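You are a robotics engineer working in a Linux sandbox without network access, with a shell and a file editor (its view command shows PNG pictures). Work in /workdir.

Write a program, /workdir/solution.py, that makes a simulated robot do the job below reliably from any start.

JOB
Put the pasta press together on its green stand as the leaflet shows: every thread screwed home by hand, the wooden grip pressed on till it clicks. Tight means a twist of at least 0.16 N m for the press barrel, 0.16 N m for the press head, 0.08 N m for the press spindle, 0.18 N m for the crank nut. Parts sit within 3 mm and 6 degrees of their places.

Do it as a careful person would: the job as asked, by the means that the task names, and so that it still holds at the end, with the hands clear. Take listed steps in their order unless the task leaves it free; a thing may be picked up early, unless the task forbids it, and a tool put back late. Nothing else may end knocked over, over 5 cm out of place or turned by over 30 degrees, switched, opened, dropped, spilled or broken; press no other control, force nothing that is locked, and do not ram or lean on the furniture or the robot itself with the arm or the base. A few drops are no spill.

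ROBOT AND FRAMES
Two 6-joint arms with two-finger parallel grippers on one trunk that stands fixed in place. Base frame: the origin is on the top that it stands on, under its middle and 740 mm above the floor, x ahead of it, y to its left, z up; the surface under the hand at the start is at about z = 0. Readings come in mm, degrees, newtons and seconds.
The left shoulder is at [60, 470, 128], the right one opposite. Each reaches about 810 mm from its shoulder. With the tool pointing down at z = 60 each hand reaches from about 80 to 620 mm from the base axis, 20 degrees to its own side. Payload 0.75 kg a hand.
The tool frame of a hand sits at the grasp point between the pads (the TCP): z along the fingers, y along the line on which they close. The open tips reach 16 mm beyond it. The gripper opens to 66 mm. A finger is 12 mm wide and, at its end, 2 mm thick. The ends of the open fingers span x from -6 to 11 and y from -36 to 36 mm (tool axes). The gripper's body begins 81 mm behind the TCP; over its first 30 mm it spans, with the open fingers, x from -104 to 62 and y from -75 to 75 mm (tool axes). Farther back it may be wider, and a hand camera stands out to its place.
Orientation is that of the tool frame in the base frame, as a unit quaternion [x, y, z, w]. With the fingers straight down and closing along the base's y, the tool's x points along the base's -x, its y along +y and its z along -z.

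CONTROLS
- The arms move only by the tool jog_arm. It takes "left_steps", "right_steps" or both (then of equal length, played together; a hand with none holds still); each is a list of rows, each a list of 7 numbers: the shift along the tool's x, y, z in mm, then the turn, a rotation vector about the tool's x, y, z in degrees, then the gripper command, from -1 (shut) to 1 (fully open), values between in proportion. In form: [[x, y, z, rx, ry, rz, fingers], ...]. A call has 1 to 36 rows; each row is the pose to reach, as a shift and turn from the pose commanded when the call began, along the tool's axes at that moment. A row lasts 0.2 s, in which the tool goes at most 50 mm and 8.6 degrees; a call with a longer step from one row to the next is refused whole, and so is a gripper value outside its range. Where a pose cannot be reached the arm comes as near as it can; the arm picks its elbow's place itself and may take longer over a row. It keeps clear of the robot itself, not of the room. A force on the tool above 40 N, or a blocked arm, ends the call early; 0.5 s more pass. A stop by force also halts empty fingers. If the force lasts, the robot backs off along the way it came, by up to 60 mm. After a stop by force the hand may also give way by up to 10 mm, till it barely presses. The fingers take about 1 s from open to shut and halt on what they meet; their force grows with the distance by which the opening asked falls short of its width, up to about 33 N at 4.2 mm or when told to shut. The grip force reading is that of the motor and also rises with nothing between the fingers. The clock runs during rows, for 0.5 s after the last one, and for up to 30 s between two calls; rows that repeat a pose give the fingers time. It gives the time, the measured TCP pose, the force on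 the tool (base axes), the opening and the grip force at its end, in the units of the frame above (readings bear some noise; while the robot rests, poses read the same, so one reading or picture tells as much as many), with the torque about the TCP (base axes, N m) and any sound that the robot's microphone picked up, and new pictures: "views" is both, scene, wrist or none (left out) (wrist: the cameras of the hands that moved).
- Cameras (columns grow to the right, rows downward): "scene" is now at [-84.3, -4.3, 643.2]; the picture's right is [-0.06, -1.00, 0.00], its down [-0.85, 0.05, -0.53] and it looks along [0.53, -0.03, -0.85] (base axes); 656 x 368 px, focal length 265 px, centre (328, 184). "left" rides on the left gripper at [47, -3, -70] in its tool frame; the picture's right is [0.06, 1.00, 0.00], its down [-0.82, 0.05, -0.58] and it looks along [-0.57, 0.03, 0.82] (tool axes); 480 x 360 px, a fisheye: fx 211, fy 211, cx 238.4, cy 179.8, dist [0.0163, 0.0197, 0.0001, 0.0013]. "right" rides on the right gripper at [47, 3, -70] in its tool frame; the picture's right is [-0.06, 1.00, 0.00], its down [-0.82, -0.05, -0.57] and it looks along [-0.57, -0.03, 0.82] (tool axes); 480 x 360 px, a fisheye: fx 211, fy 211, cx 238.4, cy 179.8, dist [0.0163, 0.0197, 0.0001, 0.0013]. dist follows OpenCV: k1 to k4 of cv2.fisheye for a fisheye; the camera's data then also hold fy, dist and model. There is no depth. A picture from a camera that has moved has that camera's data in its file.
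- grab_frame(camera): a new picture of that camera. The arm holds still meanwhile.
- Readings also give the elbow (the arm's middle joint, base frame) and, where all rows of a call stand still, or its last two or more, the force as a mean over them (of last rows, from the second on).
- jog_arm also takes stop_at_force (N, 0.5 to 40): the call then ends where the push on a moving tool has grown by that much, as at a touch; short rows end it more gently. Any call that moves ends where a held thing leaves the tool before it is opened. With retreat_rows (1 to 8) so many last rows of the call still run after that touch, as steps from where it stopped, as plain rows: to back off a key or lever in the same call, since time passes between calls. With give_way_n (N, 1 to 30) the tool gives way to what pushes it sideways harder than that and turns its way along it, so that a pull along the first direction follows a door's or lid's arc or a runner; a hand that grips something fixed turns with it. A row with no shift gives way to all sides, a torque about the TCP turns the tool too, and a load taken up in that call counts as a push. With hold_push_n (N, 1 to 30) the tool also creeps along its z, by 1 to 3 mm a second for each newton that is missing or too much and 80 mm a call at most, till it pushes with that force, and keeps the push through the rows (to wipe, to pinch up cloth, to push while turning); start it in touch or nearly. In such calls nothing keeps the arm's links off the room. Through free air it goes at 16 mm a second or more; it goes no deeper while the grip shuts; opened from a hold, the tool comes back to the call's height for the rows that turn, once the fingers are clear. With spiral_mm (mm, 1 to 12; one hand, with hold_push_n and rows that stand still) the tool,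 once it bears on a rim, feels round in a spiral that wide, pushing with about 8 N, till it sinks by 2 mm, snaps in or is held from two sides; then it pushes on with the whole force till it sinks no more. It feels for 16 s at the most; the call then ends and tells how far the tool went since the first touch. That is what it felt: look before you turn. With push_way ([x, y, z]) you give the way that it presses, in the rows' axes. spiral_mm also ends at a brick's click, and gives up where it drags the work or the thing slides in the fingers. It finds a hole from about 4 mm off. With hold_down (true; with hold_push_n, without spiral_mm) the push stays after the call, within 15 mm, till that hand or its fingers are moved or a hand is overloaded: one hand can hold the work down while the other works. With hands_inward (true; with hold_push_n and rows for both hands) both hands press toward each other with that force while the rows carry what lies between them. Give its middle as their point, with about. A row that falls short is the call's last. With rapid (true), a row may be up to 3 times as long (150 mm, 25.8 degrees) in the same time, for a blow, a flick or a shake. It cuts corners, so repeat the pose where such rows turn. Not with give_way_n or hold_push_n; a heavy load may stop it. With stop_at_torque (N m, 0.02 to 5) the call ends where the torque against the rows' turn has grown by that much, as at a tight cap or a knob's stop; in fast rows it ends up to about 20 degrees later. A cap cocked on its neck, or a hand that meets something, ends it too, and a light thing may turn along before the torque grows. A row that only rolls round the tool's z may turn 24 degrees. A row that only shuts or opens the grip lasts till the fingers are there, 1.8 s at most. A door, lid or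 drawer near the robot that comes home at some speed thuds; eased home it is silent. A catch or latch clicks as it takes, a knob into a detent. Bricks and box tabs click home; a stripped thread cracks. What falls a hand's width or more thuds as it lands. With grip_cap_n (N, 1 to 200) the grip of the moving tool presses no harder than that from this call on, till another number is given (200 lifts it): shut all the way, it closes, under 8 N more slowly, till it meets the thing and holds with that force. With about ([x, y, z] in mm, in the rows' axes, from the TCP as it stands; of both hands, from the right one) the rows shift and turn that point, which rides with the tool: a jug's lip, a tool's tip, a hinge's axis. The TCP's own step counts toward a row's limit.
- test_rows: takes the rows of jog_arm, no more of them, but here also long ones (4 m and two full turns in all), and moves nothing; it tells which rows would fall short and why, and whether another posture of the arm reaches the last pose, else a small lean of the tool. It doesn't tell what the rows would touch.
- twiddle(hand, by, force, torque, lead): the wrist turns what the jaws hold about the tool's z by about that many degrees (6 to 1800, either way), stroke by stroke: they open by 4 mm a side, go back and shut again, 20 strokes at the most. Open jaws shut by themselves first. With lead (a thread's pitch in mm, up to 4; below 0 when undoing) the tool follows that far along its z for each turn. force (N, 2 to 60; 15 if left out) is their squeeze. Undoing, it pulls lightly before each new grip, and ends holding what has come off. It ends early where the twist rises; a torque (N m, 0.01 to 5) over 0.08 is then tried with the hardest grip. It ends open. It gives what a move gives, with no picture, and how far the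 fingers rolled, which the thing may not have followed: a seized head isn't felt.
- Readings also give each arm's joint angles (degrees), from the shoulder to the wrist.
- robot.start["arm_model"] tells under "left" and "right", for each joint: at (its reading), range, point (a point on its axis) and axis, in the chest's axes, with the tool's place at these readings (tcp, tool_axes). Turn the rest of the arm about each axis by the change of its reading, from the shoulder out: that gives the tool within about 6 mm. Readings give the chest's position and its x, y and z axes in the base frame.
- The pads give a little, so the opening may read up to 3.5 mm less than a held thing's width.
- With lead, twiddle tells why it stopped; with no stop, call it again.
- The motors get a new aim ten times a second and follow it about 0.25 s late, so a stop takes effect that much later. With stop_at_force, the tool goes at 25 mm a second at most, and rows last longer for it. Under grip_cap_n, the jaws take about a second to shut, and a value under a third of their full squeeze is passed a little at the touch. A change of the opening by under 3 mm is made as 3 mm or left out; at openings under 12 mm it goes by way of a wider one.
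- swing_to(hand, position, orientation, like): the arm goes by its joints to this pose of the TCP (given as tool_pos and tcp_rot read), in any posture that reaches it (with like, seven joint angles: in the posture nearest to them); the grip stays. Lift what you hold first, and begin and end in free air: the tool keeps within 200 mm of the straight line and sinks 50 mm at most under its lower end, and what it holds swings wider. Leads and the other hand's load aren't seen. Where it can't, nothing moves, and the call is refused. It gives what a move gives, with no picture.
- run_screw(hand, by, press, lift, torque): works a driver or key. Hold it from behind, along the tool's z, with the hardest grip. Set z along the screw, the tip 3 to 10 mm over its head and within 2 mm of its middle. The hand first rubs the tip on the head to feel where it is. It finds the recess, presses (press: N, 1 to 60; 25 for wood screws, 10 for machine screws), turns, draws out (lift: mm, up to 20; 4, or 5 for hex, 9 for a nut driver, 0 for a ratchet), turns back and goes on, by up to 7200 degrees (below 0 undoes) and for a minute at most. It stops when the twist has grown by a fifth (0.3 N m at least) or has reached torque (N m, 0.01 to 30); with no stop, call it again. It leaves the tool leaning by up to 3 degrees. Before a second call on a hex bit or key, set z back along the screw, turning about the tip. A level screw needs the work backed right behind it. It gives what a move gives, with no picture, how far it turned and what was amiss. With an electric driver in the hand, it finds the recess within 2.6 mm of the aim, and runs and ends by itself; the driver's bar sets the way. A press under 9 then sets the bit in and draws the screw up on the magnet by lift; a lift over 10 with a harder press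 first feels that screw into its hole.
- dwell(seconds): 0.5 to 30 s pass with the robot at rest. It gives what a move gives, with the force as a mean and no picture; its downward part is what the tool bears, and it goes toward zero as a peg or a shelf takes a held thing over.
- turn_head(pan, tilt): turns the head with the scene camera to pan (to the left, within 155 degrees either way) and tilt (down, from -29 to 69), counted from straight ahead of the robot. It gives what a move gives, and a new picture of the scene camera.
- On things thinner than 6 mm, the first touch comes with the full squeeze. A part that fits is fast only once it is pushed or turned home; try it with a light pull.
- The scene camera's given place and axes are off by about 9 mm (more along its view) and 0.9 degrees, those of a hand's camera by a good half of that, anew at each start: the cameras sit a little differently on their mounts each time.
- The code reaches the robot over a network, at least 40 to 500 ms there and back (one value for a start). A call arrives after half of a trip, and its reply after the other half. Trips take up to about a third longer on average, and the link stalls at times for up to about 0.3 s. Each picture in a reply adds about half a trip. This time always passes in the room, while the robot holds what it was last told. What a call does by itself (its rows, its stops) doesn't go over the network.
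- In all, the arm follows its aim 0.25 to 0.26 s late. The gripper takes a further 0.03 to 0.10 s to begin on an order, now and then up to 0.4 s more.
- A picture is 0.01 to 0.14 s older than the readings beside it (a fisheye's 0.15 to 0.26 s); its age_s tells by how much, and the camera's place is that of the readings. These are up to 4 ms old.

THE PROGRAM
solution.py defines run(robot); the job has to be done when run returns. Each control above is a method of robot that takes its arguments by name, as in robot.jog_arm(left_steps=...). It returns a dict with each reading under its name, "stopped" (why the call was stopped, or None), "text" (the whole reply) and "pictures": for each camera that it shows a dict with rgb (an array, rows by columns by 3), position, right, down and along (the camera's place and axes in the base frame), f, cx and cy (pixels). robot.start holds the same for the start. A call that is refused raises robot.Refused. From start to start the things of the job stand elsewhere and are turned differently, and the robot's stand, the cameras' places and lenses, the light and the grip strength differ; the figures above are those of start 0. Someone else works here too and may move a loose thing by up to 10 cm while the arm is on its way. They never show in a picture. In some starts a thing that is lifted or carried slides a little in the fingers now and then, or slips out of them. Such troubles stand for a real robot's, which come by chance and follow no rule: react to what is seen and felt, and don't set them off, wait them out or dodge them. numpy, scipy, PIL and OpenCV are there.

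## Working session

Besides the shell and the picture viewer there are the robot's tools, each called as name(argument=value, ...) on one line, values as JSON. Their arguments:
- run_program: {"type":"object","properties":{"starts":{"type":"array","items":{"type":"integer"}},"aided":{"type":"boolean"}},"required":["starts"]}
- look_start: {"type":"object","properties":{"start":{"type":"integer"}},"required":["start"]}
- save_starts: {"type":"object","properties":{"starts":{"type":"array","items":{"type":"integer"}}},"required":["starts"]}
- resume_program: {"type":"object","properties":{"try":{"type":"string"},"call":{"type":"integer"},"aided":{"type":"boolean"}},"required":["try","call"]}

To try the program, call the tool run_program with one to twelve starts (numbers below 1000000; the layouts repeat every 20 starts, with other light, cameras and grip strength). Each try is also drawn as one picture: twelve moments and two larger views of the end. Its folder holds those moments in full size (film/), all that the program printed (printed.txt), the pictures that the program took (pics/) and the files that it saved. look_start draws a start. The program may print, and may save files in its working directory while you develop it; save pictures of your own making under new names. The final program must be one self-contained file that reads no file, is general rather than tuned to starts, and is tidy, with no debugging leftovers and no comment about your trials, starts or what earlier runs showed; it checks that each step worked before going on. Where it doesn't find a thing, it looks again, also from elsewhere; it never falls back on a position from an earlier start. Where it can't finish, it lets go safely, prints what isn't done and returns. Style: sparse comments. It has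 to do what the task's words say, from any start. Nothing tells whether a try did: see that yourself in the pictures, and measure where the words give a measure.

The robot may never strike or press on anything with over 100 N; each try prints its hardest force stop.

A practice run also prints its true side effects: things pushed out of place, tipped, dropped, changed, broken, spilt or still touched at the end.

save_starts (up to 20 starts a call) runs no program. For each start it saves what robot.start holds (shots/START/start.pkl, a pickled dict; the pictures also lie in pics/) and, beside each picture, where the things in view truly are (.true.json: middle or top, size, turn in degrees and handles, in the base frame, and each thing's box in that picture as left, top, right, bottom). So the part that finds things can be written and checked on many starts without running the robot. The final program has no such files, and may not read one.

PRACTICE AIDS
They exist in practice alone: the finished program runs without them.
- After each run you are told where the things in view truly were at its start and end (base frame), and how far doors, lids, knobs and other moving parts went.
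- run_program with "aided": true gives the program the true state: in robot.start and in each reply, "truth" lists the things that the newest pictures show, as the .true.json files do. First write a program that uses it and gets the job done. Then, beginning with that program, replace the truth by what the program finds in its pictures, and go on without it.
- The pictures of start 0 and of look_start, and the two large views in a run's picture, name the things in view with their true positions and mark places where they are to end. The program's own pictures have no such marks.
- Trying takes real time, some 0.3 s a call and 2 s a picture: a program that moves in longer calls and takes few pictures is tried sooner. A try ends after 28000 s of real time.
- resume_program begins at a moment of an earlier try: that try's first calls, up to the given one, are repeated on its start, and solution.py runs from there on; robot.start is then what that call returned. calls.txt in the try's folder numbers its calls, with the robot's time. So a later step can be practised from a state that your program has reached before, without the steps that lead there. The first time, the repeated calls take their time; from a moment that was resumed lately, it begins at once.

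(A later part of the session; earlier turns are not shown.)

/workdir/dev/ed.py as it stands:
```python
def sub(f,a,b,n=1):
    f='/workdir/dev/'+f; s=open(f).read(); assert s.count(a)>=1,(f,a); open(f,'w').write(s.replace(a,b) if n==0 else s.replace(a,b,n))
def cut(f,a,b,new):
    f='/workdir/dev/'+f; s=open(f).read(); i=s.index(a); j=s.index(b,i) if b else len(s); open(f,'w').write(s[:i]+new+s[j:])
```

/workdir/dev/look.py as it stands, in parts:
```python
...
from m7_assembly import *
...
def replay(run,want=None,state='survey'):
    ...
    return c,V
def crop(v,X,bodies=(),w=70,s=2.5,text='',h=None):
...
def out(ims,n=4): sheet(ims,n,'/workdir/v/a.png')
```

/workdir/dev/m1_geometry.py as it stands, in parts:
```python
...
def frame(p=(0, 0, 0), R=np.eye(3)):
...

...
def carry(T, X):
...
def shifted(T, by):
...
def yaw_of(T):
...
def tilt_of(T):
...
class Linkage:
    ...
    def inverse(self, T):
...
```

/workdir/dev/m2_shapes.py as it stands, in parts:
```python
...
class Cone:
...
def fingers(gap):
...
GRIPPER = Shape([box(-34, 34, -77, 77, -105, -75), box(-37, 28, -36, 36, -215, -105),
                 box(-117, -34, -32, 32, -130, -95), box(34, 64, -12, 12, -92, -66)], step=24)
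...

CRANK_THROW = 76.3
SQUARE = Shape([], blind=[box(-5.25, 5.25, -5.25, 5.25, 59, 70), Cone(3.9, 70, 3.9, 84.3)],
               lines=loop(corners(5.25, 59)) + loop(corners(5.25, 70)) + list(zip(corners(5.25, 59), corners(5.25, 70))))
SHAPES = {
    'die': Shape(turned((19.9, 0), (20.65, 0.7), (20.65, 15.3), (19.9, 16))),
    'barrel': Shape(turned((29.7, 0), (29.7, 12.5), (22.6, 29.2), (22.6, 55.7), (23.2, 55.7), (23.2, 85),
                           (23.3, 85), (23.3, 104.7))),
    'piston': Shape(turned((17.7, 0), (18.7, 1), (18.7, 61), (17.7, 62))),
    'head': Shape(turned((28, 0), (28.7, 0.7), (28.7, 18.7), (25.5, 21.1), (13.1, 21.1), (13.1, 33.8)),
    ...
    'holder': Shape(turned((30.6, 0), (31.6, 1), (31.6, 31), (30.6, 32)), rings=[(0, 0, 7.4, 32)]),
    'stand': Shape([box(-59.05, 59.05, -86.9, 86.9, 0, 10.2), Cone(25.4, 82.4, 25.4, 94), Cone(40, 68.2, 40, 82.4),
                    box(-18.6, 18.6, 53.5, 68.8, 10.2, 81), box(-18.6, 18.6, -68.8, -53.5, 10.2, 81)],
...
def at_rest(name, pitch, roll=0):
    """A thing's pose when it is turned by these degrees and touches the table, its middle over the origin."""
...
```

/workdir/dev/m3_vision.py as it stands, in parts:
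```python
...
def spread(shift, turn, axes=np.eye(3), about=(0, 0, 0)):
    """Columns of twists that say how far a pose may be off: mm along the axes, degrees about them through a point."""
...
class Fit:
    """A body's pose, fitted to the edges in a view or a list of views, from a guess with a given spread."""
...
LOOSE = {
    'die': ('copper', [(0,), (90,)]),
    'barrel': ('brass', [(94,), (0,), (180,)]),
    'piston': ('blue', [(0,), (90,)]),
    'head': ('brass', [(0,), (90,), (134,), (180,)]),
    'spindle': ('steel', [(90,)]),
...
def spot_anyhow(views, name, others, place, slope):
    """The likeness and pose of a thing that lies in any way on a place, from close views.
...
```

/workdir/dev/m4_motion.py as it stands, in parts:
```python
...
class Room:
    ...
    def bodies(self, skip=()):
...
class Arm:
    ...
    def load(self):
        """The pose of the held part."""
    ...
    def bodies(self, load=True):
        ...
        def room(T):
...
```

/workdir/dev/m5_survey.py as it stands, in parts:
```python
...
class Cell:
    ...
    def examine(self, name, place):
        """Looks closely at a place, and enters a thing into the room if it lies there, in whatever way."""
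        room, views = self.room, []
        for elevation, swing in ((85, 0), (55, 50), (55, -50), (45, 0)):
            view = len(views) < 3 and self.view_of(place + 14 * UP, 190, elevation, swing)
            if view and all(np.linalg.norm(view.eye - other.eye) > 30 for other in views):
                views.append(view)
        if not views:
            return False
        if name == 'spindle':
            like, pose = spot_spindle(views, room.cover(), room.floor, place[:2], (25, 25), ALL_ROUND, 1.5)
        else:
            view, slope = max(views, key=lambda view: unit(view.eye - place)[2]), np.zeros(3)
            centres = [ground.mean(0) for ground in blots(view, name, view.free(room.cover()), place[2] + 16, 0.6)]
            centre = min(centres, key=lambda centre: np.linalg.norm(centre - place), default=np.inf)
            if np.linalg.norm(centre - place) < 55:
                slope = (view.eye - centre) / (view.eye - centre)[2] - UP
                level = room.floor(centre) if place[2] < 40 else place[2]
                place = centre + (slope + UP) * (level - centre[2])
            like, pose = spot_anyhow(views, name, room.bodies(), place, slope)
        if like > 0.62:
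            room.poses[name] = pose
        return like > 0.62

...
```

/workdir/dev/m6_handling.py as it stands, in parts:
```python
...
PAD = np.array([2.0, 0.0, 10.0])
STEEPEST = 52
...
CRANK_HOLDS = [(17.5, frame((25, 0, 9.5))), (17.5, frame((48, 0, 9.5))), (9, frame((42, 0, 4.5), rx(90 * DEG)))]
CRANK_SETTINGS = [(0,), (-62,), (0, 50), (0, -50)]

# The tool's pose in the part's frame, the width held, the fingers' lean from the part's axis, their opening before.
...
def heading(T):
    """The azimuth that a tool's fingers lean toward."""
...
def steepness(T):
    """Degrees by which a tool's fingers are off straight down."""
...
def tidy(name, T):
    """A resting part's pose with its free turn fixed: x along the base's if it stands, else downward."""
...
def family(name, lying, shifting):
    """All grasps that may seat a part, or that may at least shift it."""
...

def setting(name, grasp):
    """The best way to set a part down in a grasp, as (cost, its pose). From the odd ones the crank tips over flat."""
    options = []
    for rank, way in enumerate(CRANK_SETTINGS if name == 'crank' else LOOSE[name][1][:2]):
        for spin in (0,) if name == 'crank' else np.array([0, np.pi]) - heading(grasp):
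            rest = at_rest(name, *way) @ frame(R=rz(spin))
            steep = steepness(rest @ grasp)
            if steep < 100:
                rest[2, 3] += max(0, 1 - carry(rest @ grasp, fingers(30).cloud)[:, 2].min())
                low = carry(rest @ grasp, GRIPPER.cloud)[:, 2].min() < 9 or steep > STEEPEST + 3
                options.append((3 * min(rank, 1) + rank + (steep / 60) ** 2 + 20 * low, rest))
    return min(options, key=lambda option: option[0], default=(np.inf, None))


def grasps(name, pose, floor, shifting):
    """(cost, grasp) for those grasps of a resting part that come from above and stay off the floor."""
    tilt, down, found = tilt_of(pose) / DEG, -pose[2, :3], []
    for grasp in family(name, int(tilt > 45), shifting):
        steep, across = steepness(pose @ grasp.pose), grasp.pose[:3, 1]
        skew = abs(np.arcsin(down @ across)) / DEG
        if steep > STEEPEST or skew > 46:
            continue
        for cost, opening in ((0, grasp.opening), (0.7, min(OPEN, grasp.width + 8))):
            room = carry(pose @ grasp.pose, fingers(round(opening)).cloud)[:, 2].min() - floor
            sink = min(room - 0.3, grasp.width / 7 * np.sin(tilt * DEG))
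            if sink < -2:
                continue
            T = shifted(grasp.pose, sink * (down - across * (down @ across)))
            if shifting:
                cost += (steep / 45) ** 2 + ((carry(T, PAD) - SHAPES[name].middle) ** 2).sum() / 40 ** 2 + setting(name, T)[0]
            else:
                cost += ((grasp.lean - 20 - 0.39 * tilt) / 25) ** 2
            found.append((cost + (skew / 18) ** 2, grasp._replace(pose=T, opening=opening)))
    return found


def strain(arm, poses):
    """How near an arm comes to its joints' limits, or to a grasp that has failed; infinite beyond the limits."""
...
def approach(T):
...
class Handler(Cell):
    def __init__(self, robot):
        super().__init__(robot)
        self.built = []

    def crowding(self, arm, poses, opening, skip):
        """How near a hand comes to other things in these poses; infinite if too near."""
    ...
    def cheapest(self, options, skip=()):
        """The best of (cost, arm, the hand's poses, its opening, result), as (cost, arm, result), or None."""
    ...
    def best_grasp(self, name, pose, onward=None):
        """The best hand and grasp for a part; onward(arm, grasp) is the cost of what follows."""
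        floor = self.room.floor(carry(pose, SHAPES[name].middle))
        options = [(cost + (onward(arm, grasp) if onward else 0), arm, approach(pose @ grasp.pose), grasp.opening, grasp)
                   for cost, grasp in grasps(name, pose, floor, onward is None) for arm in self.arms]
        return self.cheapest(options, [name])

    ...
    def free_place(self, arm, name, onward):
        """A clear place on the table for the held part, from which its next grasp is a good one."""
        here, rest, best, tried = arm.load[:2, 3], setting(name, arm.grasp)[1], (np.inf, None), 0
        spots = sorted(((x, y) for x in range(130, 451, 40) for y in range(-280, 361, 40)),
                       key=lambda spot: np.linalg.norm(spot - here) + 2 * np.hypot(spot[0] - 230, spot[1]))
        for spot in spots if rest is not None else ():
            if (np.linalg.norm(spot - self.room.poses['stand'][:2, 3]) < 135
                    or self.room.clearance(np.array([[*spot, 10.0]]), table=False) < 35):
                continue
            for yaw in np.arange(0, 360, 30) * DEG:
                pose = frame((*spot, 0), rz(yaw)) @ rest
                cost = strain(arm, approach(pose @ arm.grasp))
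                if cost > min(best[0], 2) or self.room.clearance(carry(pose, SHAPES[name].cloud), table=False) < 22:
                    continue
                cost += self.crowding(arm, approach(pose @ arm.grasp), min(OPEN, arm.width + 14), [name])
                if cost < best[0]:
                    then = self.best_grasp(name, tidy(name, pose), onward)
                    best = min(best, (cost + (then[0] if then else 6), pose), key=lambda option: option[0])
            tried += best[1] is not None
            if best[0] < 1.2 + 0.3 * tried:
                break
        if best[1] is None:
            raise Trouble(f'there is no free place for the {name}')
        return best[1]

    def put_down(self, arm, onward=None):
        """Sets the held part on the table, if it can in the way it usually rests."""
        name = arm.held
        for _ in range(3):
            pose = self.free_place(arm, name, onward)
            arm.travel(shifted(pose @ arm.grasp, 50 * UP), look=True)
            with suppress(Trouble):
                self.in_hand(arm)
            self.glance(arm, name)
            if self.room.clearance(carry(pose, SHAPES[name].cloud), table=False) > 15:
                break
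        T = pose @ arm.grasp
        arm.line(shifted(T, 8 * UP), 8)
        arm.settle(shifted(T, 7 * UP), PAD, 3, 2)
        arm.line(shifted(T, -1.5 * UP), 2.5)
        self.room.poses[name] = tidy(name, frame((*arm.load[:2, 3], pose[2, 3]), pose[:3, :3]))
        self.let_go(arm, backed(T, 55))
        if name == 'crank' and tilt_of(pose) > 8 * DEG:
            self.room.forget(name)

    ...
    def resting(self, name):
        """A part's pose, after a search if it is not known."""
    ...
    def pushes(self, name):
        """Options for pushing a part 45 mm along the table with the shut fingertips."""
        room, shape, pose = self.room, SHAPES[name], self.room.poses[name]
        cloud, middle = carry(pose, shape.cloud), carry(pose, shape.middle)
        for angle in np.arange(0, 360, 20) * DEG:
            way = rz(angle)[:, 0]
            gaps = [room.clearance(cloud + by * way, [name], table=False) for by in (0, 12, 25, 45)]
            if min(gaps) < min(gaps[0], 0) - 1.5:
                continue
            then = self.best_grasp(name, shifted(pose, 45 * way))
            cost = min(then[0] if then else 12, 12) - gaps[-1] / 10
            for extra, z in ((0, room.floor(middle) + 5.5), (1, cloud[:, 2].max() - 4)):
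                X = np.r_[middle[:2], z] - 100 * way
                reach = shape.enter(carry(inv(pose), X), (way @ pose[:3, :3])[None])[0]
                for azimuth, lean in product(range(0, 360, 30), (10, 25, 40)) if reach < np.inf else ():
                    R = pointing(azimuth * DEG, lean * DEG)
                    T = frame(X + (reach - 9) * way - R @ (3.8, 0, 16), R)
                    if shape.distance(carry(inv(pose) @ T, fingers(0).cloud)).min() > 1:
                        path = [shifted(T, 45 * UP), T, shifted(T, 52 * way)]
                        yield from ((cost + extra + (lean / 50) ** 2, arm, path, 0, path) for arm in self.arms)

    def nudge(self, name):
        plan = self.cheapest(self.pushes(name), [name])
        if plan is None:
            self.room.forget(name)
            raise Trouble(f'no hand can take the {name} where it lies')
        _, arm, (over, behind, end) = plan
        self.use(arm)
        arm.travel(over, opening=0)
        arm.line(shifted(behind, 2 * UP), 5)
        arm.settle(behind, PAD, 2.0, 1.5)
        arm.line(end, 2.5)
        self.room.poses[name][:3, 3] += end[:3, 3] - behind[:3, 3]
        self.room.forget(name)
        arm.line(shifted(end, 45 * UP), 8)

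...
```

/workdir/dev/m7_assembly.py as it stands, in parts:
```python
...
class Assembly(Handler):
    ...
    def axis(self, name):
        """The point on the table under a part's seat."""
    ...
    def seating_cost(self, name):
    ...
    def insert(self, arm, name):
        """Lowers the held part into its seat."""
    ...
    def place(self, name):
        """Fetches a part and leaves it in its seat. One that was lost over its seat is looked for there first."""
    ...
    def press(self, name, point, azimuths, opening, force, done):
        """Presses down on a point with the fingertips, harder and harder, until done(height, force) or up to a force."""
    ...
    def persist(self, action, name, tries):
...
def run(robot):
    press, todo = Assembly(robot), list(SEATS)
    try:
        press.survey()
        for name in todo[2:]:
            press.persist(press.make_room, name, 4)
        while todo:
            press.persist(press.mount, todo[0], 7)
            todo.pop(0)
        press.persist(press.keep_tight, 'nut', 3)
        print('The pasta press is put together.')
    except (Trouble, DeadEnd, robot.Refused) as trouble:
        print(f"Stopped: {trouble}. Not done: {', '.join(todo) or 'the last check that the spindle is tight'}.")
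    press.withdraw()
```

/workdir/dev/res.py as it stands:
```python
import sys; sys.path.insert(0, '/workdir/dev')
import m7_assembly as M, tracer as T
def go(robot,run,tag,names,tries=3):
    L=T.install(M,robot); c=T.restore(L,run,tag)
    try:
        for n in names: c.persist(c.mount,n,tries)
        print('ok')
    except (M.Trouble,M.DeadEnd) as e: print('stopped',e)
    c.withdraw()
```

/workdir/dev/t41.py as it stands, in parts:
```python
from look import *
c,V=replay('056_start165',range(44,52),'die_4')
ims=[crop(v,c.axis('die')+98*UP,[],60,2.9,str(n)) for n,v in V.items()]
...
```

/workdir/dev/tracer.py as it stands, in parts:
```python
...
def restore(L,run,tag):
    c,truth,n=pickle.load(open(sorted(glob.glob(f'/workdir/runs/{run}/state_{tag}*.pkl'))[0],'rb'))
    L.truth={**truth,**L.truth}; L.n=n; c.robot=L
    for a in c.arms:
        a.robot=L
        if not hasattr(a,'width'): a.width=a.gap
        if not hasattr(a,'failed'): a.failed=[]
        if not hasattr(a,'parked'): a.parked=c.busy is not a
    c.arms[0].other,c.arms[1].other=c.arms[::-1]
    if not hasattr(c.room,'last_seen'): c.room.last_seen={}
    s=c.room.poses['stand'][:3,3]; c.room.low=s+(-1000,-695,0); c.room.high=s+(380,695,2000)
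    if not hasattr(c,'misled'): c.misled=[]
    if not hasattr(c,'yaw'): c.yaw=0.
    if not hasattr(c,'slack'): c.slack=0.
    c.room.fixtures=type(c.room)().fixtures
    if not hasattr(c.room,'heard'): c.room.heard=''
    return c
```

```bash
cd /workdir/dev; cat > /tmp/e1.py <<'EOF'
from ed import *
f='m6_handling.py'
sub(f,"CRANK_SETTINGS = [(0,), (-62,), (0, 50), (0, -50)]\n","""
# Ways to set a part down, as pitch or (pitch, roll), from which it tips over into its usual one.
TIPPING = {'head': [(45,)], 'crank': [(-62,), (0, 50), (0, -50), (-72,)]}
""")
cut(f,"def setting(name, grasp):","def grasps(",'''def settings(name, grasp):
    """The ways to set a part down in a grasp, as (cost, its pose), the best first."""
    (usual, *others), tipping, options = LOOSE[name][1], TIPPING.get(name, []), []
    for rank, way in enumerate([usual, *tipping, *others]):
        for spin in (0,) if name == 'crank' else np.array([0, np.pi]) - heading(grasp):
            rest = at_rest(name, *way) @ frame(R=rz(spin))
            steep = steepness(rest @ grasp)
            if steep < 100:
                rest[2, 3] += max(0, 1 - carry(rest @ grasp, fingers(30).cloud)[:, 2].min())
                low = carry(rest @ grasp, GRIPPER.cloud)[:, 2].min() < 9 or steep > STEEPEST + 3
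                options.append((rank + 3 * (rank > 0) + 3 * (rank > len(tipping) > 0) + (steep / 60) ** 2 + 20 * low, rest))
    return sorted(options, key=lambda option: option[0])


''')
sub(f,"""                cost += (steep / 45) ** 2 + ((carry(T, PAD) - SHAPES[name].middle) ** 2).sum() / 40 ** 2 + setting(name, T)[0]
""","""                cost += (steep / 45) ** 2 + ((carry(T, PAD) - SHAPES[name].middle) ** 2).sum() / 40 ** 2
                cost += min((way[0] for way in settings(name, T)), default=np.inf)
""")
sub(f,"here, rest, best, tried = arm.load[:2, 3], setting(name, arm.grasp)[1], (np.inf, None), 0","here, best, tried = arm.load[:2, 3], (np.inf, None), 0")
sub(f,"for spot in spots if rest is not None else ():","for (_, rest), spot in product(settings(name, arm.grasp), spots):")
sub(f,"if name == 'crank' and tilt_of(pose) > 8 * DEG:","if name in TIPPING and tilt_of(pose) > 8 * DEG:")
sub('m3_vision.py',"[(0,), (90,), (134,), (180,)]","[(0,), (134,), (90,), (180,)]")
sub('m5_survey.py',"""            like, pose = spot_anyhow(views, name, room.bodies(), place, slope)
""","""            depths = (0,) if place[2] < 40 else (0, 9)
            like, pose = max((spot_anyhow(views, name, room.bodies(), place - (slope + UP) * depth, slope) for depth in depths),
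                             key=lambda result: result[0])
""")
sub('m7_assembly.py',"press.persist(press.mount, todo[0], 7)","press.persist(press.mount, todo[0], 9)")
EOF
python3 /tmp/e1.py 2>&1 || PYTHONPATH=. python3 /tmp/e1.py; grep -n "setting(" *.py | head
cat > t44.py <<'EOF'
from look import *
c,V=replay('056_start165',range(44,52),'die_4')
views=[V[i] for i in (49,50,51)]
c.view_of=lambda *a,it=iter(views): next(it,None)
mouth=c.axis('die')+92*UP
print(c.examine('die',mouth), c.room.poses.get('die'))
T=c.room.poses.get('die')
if T is not None:
    print(carry(T,SHAPES['die'].middle),tilt_of(T)/DEG)
    out([crop(v,mouth,[(SHAPES['die'],T)] and [Fit(v,SHAPES['die'],T,spread(.01,.01),c.room.bodies(['die']))]) for v in views],3)
    P=c.resting('die')
    for on in (c.seating_cost('die'),None):
        p=c.best_grasp('die',P,on); print(p and (p[0],p[1].hand,p[2].lean,p[2].opening,carry(P@p[2].pose,PAD)))
EOF
python3 t44.py
```

```text
Traceback (most recent call last):
  File "/tmp/e1.py", line 1, in <module>
    from ed import *
ModuleNotFoundError: No module named 'ed'
True [[ -0.    1.   -0.2 307. ]
 [ -0.1  -0.2  -1.  -15.3]
 [ -1.   -0.    0.1  99.6]
 [  0.    0.    0.    1. ]]
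[305.7 -23.1 100.6] 82.93210740394193
(np.float64(1.961071008821501), 'right', 50, 58.6, array([304.9, -28. ,  95.4]))
(np.float64(2.673072193417428), 'right', 50, 58.6, array([304.8, -29. ,  95.6]))
```

View /workdir/v/a.png

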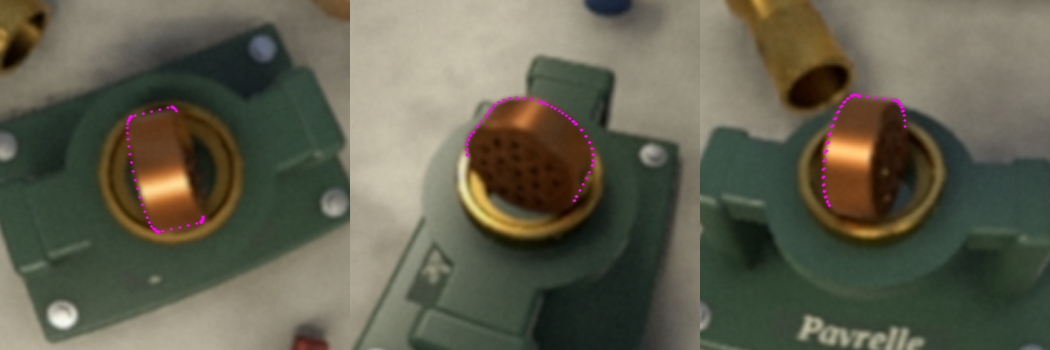

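```bash
cd /workdir/dev; cat > /tmp/e1.py <<'EOF'
from ed import *
sub('m6_handling.py',"""        floor = self.room.floor(carry(pose, SHAPES[name].middle))
        options""","""        middle = carry(pose, SHAPES[name].middle)
        floor = RING_TOP if middle[2] > 80 else self.room.floor(middle)
        options""")
sub('m2_shapes.py',"CRANK_THROW = 76.3\n","CRANK_THROW, RING_TOP = 76.3, 94.0\n")
sub('m2_shapes.py',"Cone(25.4, 82.4, 25.4, 94)","Cone(25.4, 82.4, 25.4, RING_TOP)")
EOF
PYTHONPATH=. python3 /tmp/e1.py; python3 t44.py; ls ../runs/056_start16{4,5,7,8}/state_*; cat > ../solution.py <<'EOF'
import sys; sys.path.insert(0,'/workdir/dev')
import res
def run(robot): res.go(robot,'056_start165','die_45',['die'],7)
EOF
```

```text
True [[ -0.    1.   -0.2 307. ]
 [ -0.1  -0.2  -1.  -15.3]
 [ -1.   -0.    0.1  99.6]
 [  0.    0.    0.    1. ]]
[305.7 -23.1 100.6] 82.93210740394193
(np.float64(1.932230168152234), 'right', 50, 58.6, array([304.9, -28. , 101.6]))
(np.float64(2.628868909570298), 'right', 50, 58.6, array([304.8, -29. , 101.6]))
../runs/056_start164/state_barrel_50.pkl
../runs/056_start164/state_barrel_71.pkl
../runs/056_start164/state_barrel_screw_74.pkl
../runs/056_start164/state_crank_342.pkl
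../runs/056_start164/state_crank_387.pkl
../runs/056_start164/state_die_23.pkl
../runs/056_start164/state_die_48.pkl
../runs/056_start164/state_head_147.pkl
../runs/056_start164/state_head_158.pkl
../runs/056_start164/state_head_screw_187.pkl
../runs/056_start164/state_piston_122.pkl
../runs/056_start164/state_spindle_239.pkl
../runs/056_start164/state_spindle_screw_269.pkl
../runs/056_start164/state_survey.pkl
../runs/056_start165/state_die_23.pkl
../runs/056_start165/state_die_45.pkl
../runs/056_start165/state_survey.pkl
../runs/056_start167/state_barrel_50.pkl
../runs/056_start167/state_barrel_86.pkl
../runs/056_start167/state_barrel_screw_139.pkl
../runs/056_start167/state_crank_493.pkl
../runs/056_start167/state_crank_537.pkl
../runs/056_start167/state_die_23.pkl
../runs/056_start167/state_die_48.pkl
../runs/056_start167/state_head_224.pkl
../runs/056_start167/state_head_screw_251.pkl
../runs/056_start167/state_piston_196.pkl
../runs/056_start167/state_spindle_315.pkl
../runs/056_start167/state_spindle_359.pkl
../runs/056_start167/state_spindle_screw_416.pkl
../runs/056_start167/state_survey.pkl
../runs/056_start168/state_barrel_46.pkl
../runs/056_start168/state_barrel_87.pkl
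../runs/056_start168/state_barrel_screw_126.pkl
../runs/056_start168/state_die_23.pkl
../runs/056_start168/state_die_44.pkl
../runs/056_start168/state_head_230.pkl
../runs/056_start168/state_head_260.pkl
../runs/056_start168/state_head_298.pkl
../runs/056_start168/state_head_320.pkl
../runs/056_start168/state_head_343.pkl
../runs/056_start168/state_head_362.pkl
../runs/056_start168/state_head_388.pkl
../runs/056_start168/state_piston_184.pkl
../runs/056_start168/state_piston_189.pkl
../runs/056_start168/state_survey.pkl
```

resume_program(try="056_start165", call=45, aided=true)

```text
start 165: the program ran to its end; ended at 228 s after 31 calls; force stops 0; side effects: none; picture: runs/057_start165/film.png
truly, at the start (base frame, mm): spaghetti die middle [191.0, 168.0, 8.0], turned 167.0 degrees; blue piston middle [294.0, 189.0, 31.0], turned -146.0 degrees; press crank middle [151.0, -24.0, 17.0], turned -37.0 degrees; press barrel middle [436.0, 55.0, 27.0], turned -145.0 degrees; press head middle [273.0, 284.0, 17.0], turned 4.0 degrees; press spindle middle [16.0, -137.0, 13.0], turned 64.0 degrees; crank nut middle [302.0, -161.0, 7.0], turned 149.0 degrees; wooden crank grip middle [349.0, -255.0, 12.0], turned -164.0 degrees; spindle holder middle [370.0, -170.0, 16.0], turned -90.0 degrees; pasta press leaflet middle [614.0, -3.0, 133.0], turned -90.0 degrees
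truly, at the end (base frame, mm): spaghetti die middle [300.0, -20.0, 97.0], turned -96.0 degrees; blue piston middle [294.0, 189.0, 31.0], turned -146.0 degrees; press crank middle [151.0, -24.0, 17.0], turned -37.0 degrees; press barrel middle [436.0, 55.0, 27.0], turned -145.0 degrees; press head middle [273.0, 284.0, 17.0], turned 4.0 degrees; press spindle middle [16.0, -137.0, 13.0], turned 64.0 degrees; crank nut middle [302.0, -161.0, 7.0], turned 149.0 degrees; wooden crank grip middle [349.0, -255.0, 12.0], turned -164.0 degrees; spindle holder middle [370.0, -170.0, 16.0], turned -90.0 degrees
[48 inspect: the die is not on the press] ok
```

```bash
cd /workdir; cat > solution.py <<'EOF'
import sys,os; sys.path.insert(0,'/workdir/dev')
import res
def run(robot):
    s=os.getcwd().split('start')[-1]
    tag,names={'164':('crank_387',['crank']),'167':('crank_537',['crank']),'168':('head_298',['head'])}[s]
    res.go(robot,'056_start'+s,tag,names,9)
EOF
```

```text
(no output)
```

resume_program(try="056_start168", call=298, aided=true)

```text
start 168: the program ran to its end; ended at 1099 s after 108 calls; force stops 0; side effects: none; picture: runs/058_start168/film.png
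truly, at the start (base frame, mm): spaghetti die middle [351.0, 193.0, 8.0], turned 178.0 degrees; blue piston middle [193.0, 78.0, 31.0], turned 158.0 degrees; press crank middle [218.0, -142.0, 17.0], turned -39.0 degrees; press barrel middle [412.0, 309.0, 27.0], turned 179.0 degrees; press head middle [122.0, -60.0, 17.0], turned -4.0 degrees; press spindle middle [140.0, -248.0, 13.0], turned 133.0 degrees; crank nut middle [263.0, -252.0, 7.0], turned -75.0 degrees; wooden crank grip middle [436.0, -107.0, 12.0], turned 168.0 degrees; spindle holder middle [370.0, -170.0, 16.0], turned -90.0 degrees; pasta press leaflet middle [603.0, -41.0, 133.0], turned -93.0 degrees
truly, at the end (base frame, mm): press crank middle [218.0, -142.0, 17.0], turned -39.0 degrees; press barrel middle [300.0, -20.0, 136.0], turned 57.0 degrees; press head middle [300.0, -20.0, 194.0], turned 160.0 degrees; press spindle middle [140.0, -248.0, 13.0], turned 133.0 degrees; crank nut middle [263.0, -252.0, 7.0], turned -75.0 degrees; wooden crank grip middle [436.0, -107.0, 12.0], turned 168.0 degrees; spindle holder middle [370.0, -170.0, 16.0], turned -90.0 degrees
[303 found head t133] [319 found head t0] ok
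```

resume_program(try="056_start167", call=537, aided=true)

```text
start 167: the program ran to its end; ended at 3614 s after 913 calls; force stops 0; side effects: press spindle was dropped, not set down; press crank was dropped, not set down; picture: runs/059_start167/film.png
truly, at the start (base frame, mm): spaghetti die middle [93.0, 8.0, 8.0], turned 107.0 degrees; blue piston middle [245.0, -40.0, 31.0], turned -175.0 degrees; press crank middle [480.0, -325.0, 17.0], turned -164.0 degrees; press barrel middle [477.0, 68.0, 27.0], turned -79.0 degrees; press head middle [283.0, 317.0, 17.0], turned -108.0 degrees; press spindle middle [450.0, -38.0, 13.0], turned -149.0 degrees; crank nut middle [256.0, -117.0, 7.0], turned -113.0 degrees; wooden crank grip middle [264.0, -191.0, 12.0], turned -135.0 degrees; spindle holder middle [420.0, -170.0, 16.0], turned -90.0 degrees; pasta press leaflet middle [650.0, 47.0, 133.0], turned -91.0 degrees
truly, at the end (base frame, mm): press crank middle [249.0, 156.0, 8.0], turned -60.0 degrees; press barrel middle [350.0, -20.0, 136.0], turned -119.0 degrees; press head middle [350.0, -20.0, 194.0], turned 120.0 degrees; press spindle middle [350.0, -20.0, 212.0], turned -87.0 degrees; crank nut middle [256.0, -117.0, 7.0], turned -113.0 degrees; wooden crank grip middle [264.0, -191.0, 12.0], turned -135.0 degrees; spindle holder middle [420.0, -170.0, 16.0], turned -90.0 degrees
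[540 inspect: the crank is not on the press] [561 found crank t167] [578 found crank t167] [594 found crank t167] [616 found crank t167] [635 found crank t167] [652 mount: the crank cannot be taken the right way] [663 found crank t167] [680 found crank t167] [697 found crank t167] [715 found crank t167] [731 found crank t167] [743 mount: the crank cannot be taken the right way] [754 found crank t167] [770 found crank t167] [791 found crank t167] [808 found crank t167] [825 found crank t167] [836 mount: the crank cannot be taken the right way] [850 found crank t167] [866 found crank t167] [883 found crank t167] [899 found crank t167] [915 found crank t167] [928 mount: the crank cannot be taken the right way] [939 found crank t167] [955 found crank t167] [970 found crank t167] [987 found crank t167] [1005 found crank t167] [1019 mount: the crank cannot be taken the right way] [1030 found crank t167] [1047 found crank t167] [1062 found crank t167] [1078 found crank t166] [1096 found crank t167] [1107 mount: the crank cannot be taken the right way] [1118 found crank t166] [1136 found crank t167] [1151 found crank t167] [1171 found crank t166] [1186 found crank t167] [1199 mount: the crank cannot be taken the right way] [1210 found crank t167] [1227 found crank t167] [1242 found crank t167] [1259 found crank t167] [1274 found crank t167] [1285 mount: the crank cannot be taken the right way] [1296 found crank t167] [1312 found crank t167] [1400 found crank t166] [1415 found crank t167] [1431 found crank t167] [1445 mount: the crank cannot be taken the right way] stopped the crank cannot be taken the right way
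```

resume_program(try="056_start164", call=387, aided=true)

```text
start 164: the program ran to its end; ended at 2356 s after 389 calls; force stops 0; side effects: none; picture: runs/060_start164/film.png
truly, at the start (base frame, mm): spaghetti die middle [281.0, -65.0, 8.0], turned 70.0 degrees; blue piston middle [148.0, 136.0, 31.0], turned -120.0 degrees; press crank middle [346.0, -197.0, 17.0], turned -12.0 degrees; press barrel middle [315.0, 345.0, 27.0], turned 86.0 degrees; press head middle [117.0, 55.0, 17.0], turned 171.0 degrees; press spindle middle [196.0, 215.0, 13.0], turned -17.0 degrees; crank nut middle [418.0, 196.0, 7.0], turned 63.0 degrees; wooden crank grip middle [376.0, -99.0, 12.0], turned 51.0 degrees; spindle holder middle [370.0, -20.0, 16.0], turned -90.0 degrees; pasta press leaflet middle [578.0, 143.0, 133.0], turned -89.0 degrees
truly, at the end (base frame, mm): press crank middle [482.0, 22.0, 13.0], turned 97.0 degrees; press barrel middle [300.0, 130.0, 136.0], turned -60.0 degrees; press head middle [300.0, 130.0, 194.0], turned -159.0 degrees; press spindle middle [300.0, 130.0, 213.0], turned -40.0 degrees; crank nut middle [418.0, 196.0, 7.0], turned 63.0 degrees; wooden crank grip middle [376.0, -99.0, 12.0], turned 51.0 degrees
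[391 inspect: the crank is not on the press] [403 found crank t90] [408 nudged crank] [413 found crank t88] [419 nudged crank] [425 found crank t89] [430 nudged crank] [435 found crank t92] [441 nudged crank] [446 found crank t90] [453 nudged crank] [453 mount: the crank cannot be taken the right way] [465 found crank t90] [474 nudged crank] [479 found crank t90] [489 nudged crank] [494 found crank t89] [500 nudged crank] [505 found crank t89] [510 nudged crank] [514 found crank t89] [520 nudged crank] [520 mount: the crank cannot be taken the right way] [532 found crank t89] [537 nudged crank] [541 found crank t89] [547 nudged crank] [552 found crank t89] [558 nudged crank] [562 found crank t89] [568 nudged crank] [573 found crank t89] [578 nudged crank] [578 mount: the crank cannot be taken the right way] [589 found crank t90] [595 nudged crank] [600 found crank t90] [605 nudged crank] [609 found crank t90] [614 nudged crank] [618 found crank t90] [624 nudged crank] [629 found crank t89] [634 nudged crank] [634 mount: the crank cannot be taken the right way] stopped the crank is nowhere to be seen
```

```bash
cd /workdir; sed -n 1,60p runs/059_start167/trace.txt | cut -c1-230
```

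```text
537 1273s MOUNT crank
539 1283s   sight crank 0.32 n80 [  0.3  -0.2 228.4] tilt 11.6 true [453.0, 227.0, 8.0] y-3 t166
540 1287s   sight crank 0.44 n99 [ -0.    0.3 229.5] tilt 1.5 true [453.0, 227.0, 8.0] y-3 t166
540 1287s TROUBLE in inspect : the crank is not on the press
543 1294s   examine crank [353.4 -22.  237.3] False true [453.0, 227.0, 8.0] y-3 t166
547 1310s square 4.0 true [350.0, -20.0, 212.0] y-87 t0
554 1334s   examine crank [451.  226.6   0. ] False true [453.0, 227.0, 8.0] y-3 t166
561 1364s   examine crank [419.  221.8   0. ] (array([452.1, 225.7,  16.4]), np.float64(167.1)) true [453.0, 227.0, 8.0] y-3 t166
561 1364s found crank [417.6 227.6  14.8] true [453.0, 227.0, 8.0] y-3 t166
561 1364s pick crank left [417.6 227.6  14.8] tilt 167.1 q [34.1 27.2 92.2 -4.  59.5 32.9]
562 1371s   confirm crank 0.99 [ 0.3  0.5 -0.6]
563 1373s   confirm crank 0.94 [-0.   0.  -0.1]
568 1381s   in hand crank 0.93 n155 s1.6 pad [23.9  0.6 10.8] lean 169 foot [ 60.8 250.4  66.1] tilt 166.8 F [ 0.5 -0.4 -5. ] true [449.0, 227.0, 59.0] y-4 t166
568 1381s picked crank left lean 170 steep 4 open 35.5 gap 17.5 force 32.5 pad [23.9  0.6 10.8] lean now 169
569 1384s   in hand crank 0.97 n157 s0.4 pad [23.9  0.5 11.1] lean 169 foot [-121.7  212.2   64.6] tilt 165.8 F [ 2.9 -4.2 -2.6] true [247.0, 157.0, 58.0] y-60 t165
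574 1392s put down [242.  169.2  64.3]
578 1404s   examine crank [253.5 152.2   0. ] (array([248.7, 159.2,  16. ]), np.float64(167.3)) true [247.0, 156.0, 8.0] y-60 t166
578 1404s found crank [232.  189.3  14.4] true [247.0, 156.0, 8.0] y-60 t166
578 1404s pick crank left [232.  189.3  14.4] tilt 167.3 q [ 58.3  11.2 118.4   1.6  47.8  -3.7]
579 1411s   confirm crank 1.0 [-0.  -0.2 -0.2]
580 1413s   confirm crank 0.97 [-0.2  0.1  0.2]
585 1420s   in hand crank 0.96 n148 s0.7 pad [25.1  0.  10.8] lean 169 foot [-125.3  215.    69.3] tilt 166.7 F [ 0.1 -0.3 -4.2] true [244.0, 160.0, 62.0] y-60 t166
585 1420s picked crank left lean 170 steep 3 open 35.5 gap 17.4 force 32.8 pad [25.1  0.  10.8] lean now 169
586 1422s   in hand crank 0.95 n148 s0.0 pad [25.1  0.  10.8] lean 169 foot [-121.4  211.3   65.6] tilt 165.8 F [-0.8  2.2 -0.7] true [249.0, 157.0, 59.0] y-60 t165
590 1430s put down [245.4 168.3  65.4]
594 1444s   examine crank [266.4 132.    0. ] (array([249.4, 159.3,  16.1]), np.float64(167.0)) true [249.0, 157.0, 8.0] y-60 t166
594 1444s found crank [232.5 189.4  14.3] true [249.0, 157.0, 8.0] y-60 t166
594 1444s pick crank left [232.5 189.4  14.3] tilt 167.0 q [ 58.8  11.  118.7   0.3  47.3  -2.1]
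595 1450s   confirm crank 1.0 [ 0.1 -0.5 -0.3]
596 1452s   confirm crank 0.97 [-0.2  0.3  0.2]
600 1456s   settle 4 [-0.   0.8  0.4] 1.5 4
605 1461s   settle 4 [ 0.4 -0.9  1.1] 1.0 1.5
607 1465s   in hand crank 0.90 n170 s0.5 pad [23.6 -0.2 11.2] lean 169 foot [-123.8  210.8   69.5] tilt 166.4 F [ 0.5 -0.  -4.6] true [246.0, 156.0, 63.0] y-60 t166
607 1465s picked crank left lean 170 steep 3 open 35.5 gap 17.5 force 32.8 pad [23.6 -0.2 11.2] lean now 169
608 1467s   in hand crank 0.89 n170 s0.1 pad [23.6 -0.2 11.2] lean 169 foot [-120.1  211.1   65.3] tilt 166.4 F [ 0.2 -0.1  0.6] true [250.0, 157.0, 58.0] y-60 t166
612 1474s put down [243.5 171.3  64.3]
616 1488s   examine crank [269.6 125.4   0. ] (array([248.5, 160. ,  16.3]), np.float64(166.9)) true [248.0, 157.0, 8.0] y-60 t166
616 1488s found crank [231.4 189.9  14.4] true [248.0, 157.0, 8.0] y-60 t166
616 1488s pick crank left [231.4 189.9  14.4] tilt 166.9 q [ 59.2  10.8 119.   -0.5  47.1  -0.7]
617 1494s   confirm crank 1.0 [ 0.4 -0.5 -0.6]
618 1497s   confirm crank 0.96 [-0.1  0.3  0.1]
623 1504s   in hand crank 0.91 n171 s0.8 pad [23.4 -0.3 12. ] lean 169 foot [-126.6  214.7   70.8] tilt 166.5 F [ 0.5  0.1 -4.6] true [243.0, 160.0, 64.0] y-60 t166
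623 1504s picked crank left lean 170 steep 3 open 35.5 gap 17.5 force 32.2 pad [23.4 -0.3 12. ] lean now 169
624 1506s   in hand crank 0.92 n171 s0.1 pad [23.4 -0.3 12. ] lean 169 foot [-122.7  213.    65.5] tilt 166.2 F [-2.   2.5 -0.7] true [248.0, 159.0, 59.0] y-60 t165
628 1513s put down [246.4 170.9  63.3]
632 1526s   examine crank [247.9 182.6   0. ] False true [251.0, 156.0, 8.0] y-60 t166
635 1540s   examine crank [272.2 125.7   0. ] (array([251.8, 158.8,  15.7]), np.float64(166.8)) true [251.0, 156.0, 8.0] y-60 t166
635 1540s found crank [234.7 188.7  13.8] true [251.0, 156.0, 8.0] y-60 t166
635 1540s pick crank left [234.7 188.7  13.8] tilt 166.8 q [ 57.3  11.4 118.3   3.2  47.5  -5.1]
636 1547s   confirm crank 0.99 [ 0.  -0.5 -0.2]
637 1549s   confirm crank 0.95 [-0.1  0.2  0.6]
645 1556s   settle 7 [ 0.5 -0.1  0.9] 1.0 1.5
647 1561s   in hand crank 0.94 n158 s1.4 pad [25.1 -0.5 11.6] lean 170 foot [-118.1  212.9   71.7] tilt 166.6 F [-0.3 -0.4 -4.5] true [252.0, 159.0, 65.0] y-60 t166
647 1561s picked crank left lean 170 steep 4 open 35.5 gap 17.5 force 32.9 pad [25.1 -0.5 11.6] lean now 170
648 1563s   in hand crank 0.93 n158 s0.4 pad [25.1 -0.5 11.6] lean 170 foot [-119.5  212.7   65.6] tilt 166.6 F [ 0.7 -0.8  0. ] true [251.0, 158.0, 58.0] y-60 t165
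652 1570s put down [243.7 170.6  64.8]
652 1570s TROUBLE in mount : the crank cannot be taken the right way
655 1576s MOUNT crank
659 1588s square 3.9 true [350.0, -20.0, 212.0] y-87 t0
663 1603s   examine crank [255.4 155.    0. ] (array([251.7, 159.8,  16.2]), np.float64(167.2)) true [250.0, 157.0, 8.0] y-58 t166
```

```bash
cd /workdir; grep -E "found|nudged|TROUBLE" runs/060_start164/trace.txt | cut -c1-200 | head -50; tail -5 runs/060_start164/trace.txt; grep survey runs/056_start164/trace.txt
```

```text
391 968s TROUBLE in inspect : the crank is not on the press
403 1020s found crank [485.4  76.5  13.4] true [462.0, 107.0, 13.0] y102 t90
408 1037s nudged crank [481.1  57.1  11.3]
413 1049s found crank [488.3  27.   12.8] true [468.0, 61.0, 13.0] y96 t90
419 1072s nudged crank [469.4 111.2  10.3]
425 1092s found crank [482.3  72.7  12.9] true [460.0, 105.0, 13.0] y99 t90
430 1109s nudged crank [479.5  53.8  10.7]
435 1120s found crank [480.2  23.2  12.8] true [470.0, 58.0, 13.0] y97 t90
441 1137s nudged crank [491.2   6.4  11.2]
446 1149s found crank [481.8 -24.1  12.5] true [475.0, 11.0, 13.0] y92 t90
453 1173s nudged crank [478.   61.2  11.1]
453 1173s TROUBLE in mount : the crank cannot be taken the right way
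465 1210s found crank [483.6  13.1  13. ] true [466.0, 48.0, 13.0] y90 t90
474 1237s nudged crank [467.8  -4.3  10.8]
479 1256s found crank [478.2   6.8  12.3] true [470.0, 42.0, 13.0] y93 t90
489 1283s nudged crank [473.5  92.2  10.8]
494 1300s found crank [485.2  44.6  13.2] true [463.0, 77.0, 13.0] y99 t90
500 1323s nudged crank [464.3 128.2  11.1]
505 1344s found crank [477.5  91.6  13.2] true [455.0, 123.0, 13.0] y101 t90
510 1361s nudged crank [473.6  72.4  12.3]
514 1372s found crank [486.3  44.2  13.3] true [463.0, 75.0, 13.0] y100 t90
520 1395s nudged crank [464.7 127.5  11.2]
520 1395s TROUBLE in mount : the crank cannot be taken the right way
532 1436s found crank [478.   90.5  13.4] true [455.0, 121.0, 13.0] y102 t90
537 1453s nudged crank [473.4  71.   12.1]
541 1463s found crank [488.   43.6  13.4] true [465.0, 75.0, 13.0] y100 t90
547 1486s nudged crank [466.4 126.8  11.2]
552 1508s found crank [479.6  90.8  13.5] true [457.0, 121.0, 13.0] y102 t90
558 1526s nudged crank [475.   71.3  12.7]
562 1536s found crank [488.   41.7  13. ] true [466.0, 74.0, 13.0] y99 t90
568 1560s nudged crank [467.2 125.3  10.8]
573 1581s found crank [479.8  87.7  13.5] true [457.0, 119.0, 13.0] y101 t90
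578 1598s nudged crank [475.9  68.5  11.7]
578 1598s TROUBLE in mount : the crank cannot be taken the right way
589 1630s found crank [490.1  40.2  12.9] true [467.0, 72.0, 13.0] y99 t90
595 1653s nudged crank [469.1 123.7  10.6]
600 1672s found crank [481.8  86.1  13.7] true [459.0, 117.0, 13.0] y102 t90
605 1689s nudged crank [477.5  66.8  13. ]
609 1699s found crank [491.1  39.9  13.5] true [469.0, 72.0, 13.0] y99 t90
614 1716s nudged crank [488.1  21.   11.4]
618 1727s found crank [498.   -3.1  15.7] true [478.0, 25.0, 13.0] y97 t90
624 1750s nudged crank [478.6  80.8  11.9]
629 1767s found crank [494.8  37.2  13.1] true [473.0, 69.0, 13.0] y99 t90
634 1784s nudged crank [492.2  18.4  10.7]
634 1784s TROUBLE in mount : the crank cannot be taken the right way
634 1784s TROUBLE in mount : the crank cannot be taken the right way
637 1792s MOUNT crank
641 1805s square -38.4 true [300.0, 130.0, 213.0] y-40 t0
645 1817s   examine crank [484.1  57.6   0. ] False true [482.0, 22.0, 13.0] y97 t90
708 2079s   examine crank [482.5  51.    0. ] False true [482.0, 22.0, 13.0] y97 t90
23 77s survey {'leaflet': [497.0, 147.0], 'stand': [300.0, 131.0], 'barrel': [311.0, 296.0], 'crank': [311.0, -190.0], 'piston': [147.0, 136.0], 'holder': [369.0, -19.0], 'head': [117.0, 55.0], 'grip': [393.0, -78.0], 'die': [280.0, -64.0], 'nut': [419.0, 197.0], 'spindle': [236.0, 203.0]} missing []
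```

```bash
cd /workdir/dev; cat > /tmp/e1.py <<'EOF'
from ed import *
f='m6_handling.py'
sub(f,"for (_, rest), spot in product(settings(name, arm.grasp), spots):","for (odd, rest), spot in product(settings(name, arm.grasp), spots):")
sub(f,"""                    then = self.best_grasp(name, tidy(name, pose), onward)
                    best = min(best, (cost + (then[0] if then else 6), pose), key=lambda option: option[0])
""","""                    then = self.best_grasp(name, tidy(name, pose), onward if odd < 8 else None)
                    best = min(best, (cost + (then[0] if then else 6 + odd), pose), key=lambda option: option[0])
""")
sub(f,"if best[0] < 1.2 + 0.3 * tried:","if best[0] < 1.2 + 0.3 * tried or tried > 18:")
sub(f,"        self.built = []\n","        self.built, self.awkward = [], []\n")
sub(f,"""            cost = min(then[0] if then else 12, 12) - gaps[-1] / 10
""","""            cost = min(then[0] if then else 16, 16) - gaps[-1] / 10
            cost += 5 * sum(np.linalg.norm(middle + 45 * way - X) < 35 for X in self.awkward)
""")
sub(f,"""        plan = self.cheapest(self.pushes(name), [name])
""","""        plan = self.cheapest(self.pushes(name), [name])
        self.awkward.append(carry(self.room.poses[name], SHAPES[name].middle))
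""")
sub('tracer.py',"    if not hasattr(c,'yaw')","    if not hasattr(c,'awkward'): c.awkward=[]\n    if not hasattr(c,'yaw')")
EOF
PYTHONPATH=. python3 /tmp/e1.py
cat > t45.py <<'EOF'
from look import *
import time
c=pickle.load(open('/workdir/runs/056_start167/state_crank_537.pkl','rb'))[0]; c.awkward=[]
name='crank'; pose=frame((451,226,0),rz(-3*DEG))@at_rest(name,-14,180)
on=c.seating_cost(name)
for k in range(4):
    c.room.poses[name]=pose; t=time.time()
    p=c.best_grasp(name,pose); arm=p[1]; g=p[2]
    print('grasp',round(p[0],1),arm.hand,g.lean,round(steepness(pose@g.pose)),[round(s[0],1) for s in settings(name,g.pose)])
    del c.room.poses[name]; arm.held,arm.grasp,arm.width=name,g.pose,g.width
    arm.read_joints=arm.links.inverse(shifted(pose@g.pose,50*UP))-arm.errors[:6]
    pose=c.free_place(arm,name,on); arm.held=None
    print(' ->',pose[:3,3],round(tilt_of(pose)/DEG),round(yaw_of(pose)/DEG),round(time.time()-t,1),'s')
    if tilt_of(pose)<80*DEG: break
EOF
python3 t45.py
```

```text
grasp 13.1 left 170 4 [np.float64(13.0), np.float64(29.7), np.float64(33.3), np.float64(34.3)]
 -> [232.8 189.8  15.5] 166 120 6.8 s
grasp 13.1 left 170 4 [np.float64(13.0), np.float64(29.7), np.float64(33.3), np.float64(34.3)]
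 -> [232.8 189.8  15.5] 166 120 6.9 s
grasp 13.1 left 170 4 [np.float64(13.0), np.float64(29.7), np.float64(33.3), np.float64(34.3)]
 -> [232.8 189.8  15.5] 166 120 6.9 s
grasp 13.1 left 170 4 [np.float64(13.0), np.float64(29.7), np.float64(33.3), np.float64(34.3)]
 -> [232.8 189.8  15.5] 166 120 7.0 s
```

```bash
cd /workdir/dev; cat > t46.py <<'EOF'
from look import *
c=pickle.load(open('/workdir/runs/056_start167/state_crank_537.pkl','rb'))[0]; c.awkward=[]
name='crank'
print([(g.lean,g.width,carry(g.pose,PAD).round().tolist(),g.pose[:3,2].round(2).tolist()) for g in family(name,1,True) if 110<=g.lean<=130 and g.width>10])
for yaw in (0,90,180,270):
    pose=frame((230,170,0),rz(yaw*DEG))@at_rest(name,-14,180)
    for cost,g in grasps(name,pose,0,True):
        if cost<13 and g.opening>30:
            P=approach(pose@g.pose)
            print(yaw,round(cost,1),g.lean,round(steepness(pose@g.pose)),carry(g.pose,PAD),[(round(strain(a,P),1),round(c.crowding(a,P,g.opening,[name]),1)) for a in c.arms])
pose=frame((230,170,0))@at_rest(name,-14,180)
for cost,g in grasps(name,pose,0,True):
    if g.lean<=130 and g.opening>30: print(round(cost,1),g.lean,round(steepness(pose@g.pose)),carry(g.pose,PAD),g.pose[:3,2],[(round(s[0],1),round(tilt_of(s[1])/DEG),round(steepness(s[1]@g.pose)),round(carry(s[1]@g.pose,GRIPPER.cloud)[:,2].min())) for s in settings(name,g.pose)])
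EOF
python3 t46.py | sed 's/np.float64//g'
```

```text
[(110, 17.5, [48.0, 0.0, 10.0], [0.94, 0.0, 0.34]), (110, 17.5, [48.0, 0.0, 10.0], [-0.94, 0.0, 0.34]), (130, 17.5, [48.0, 0.0, 10.0], [0.77, 0.0, 0.64]), (130, 17.5, [48.0, 0.0, 10.0], [-0.77, 0.0, 0.64])]
14.1 130 36 [47.9 -0.  10.1] [-0.8  0.   0.6] [((13.4), 166, 36, 42), ((25.3), 62, 68, -11), ((27.9), 72, 58, 17), ((33.5), 90, 95, -34), ((34.5), 90, 95, -34)]
```

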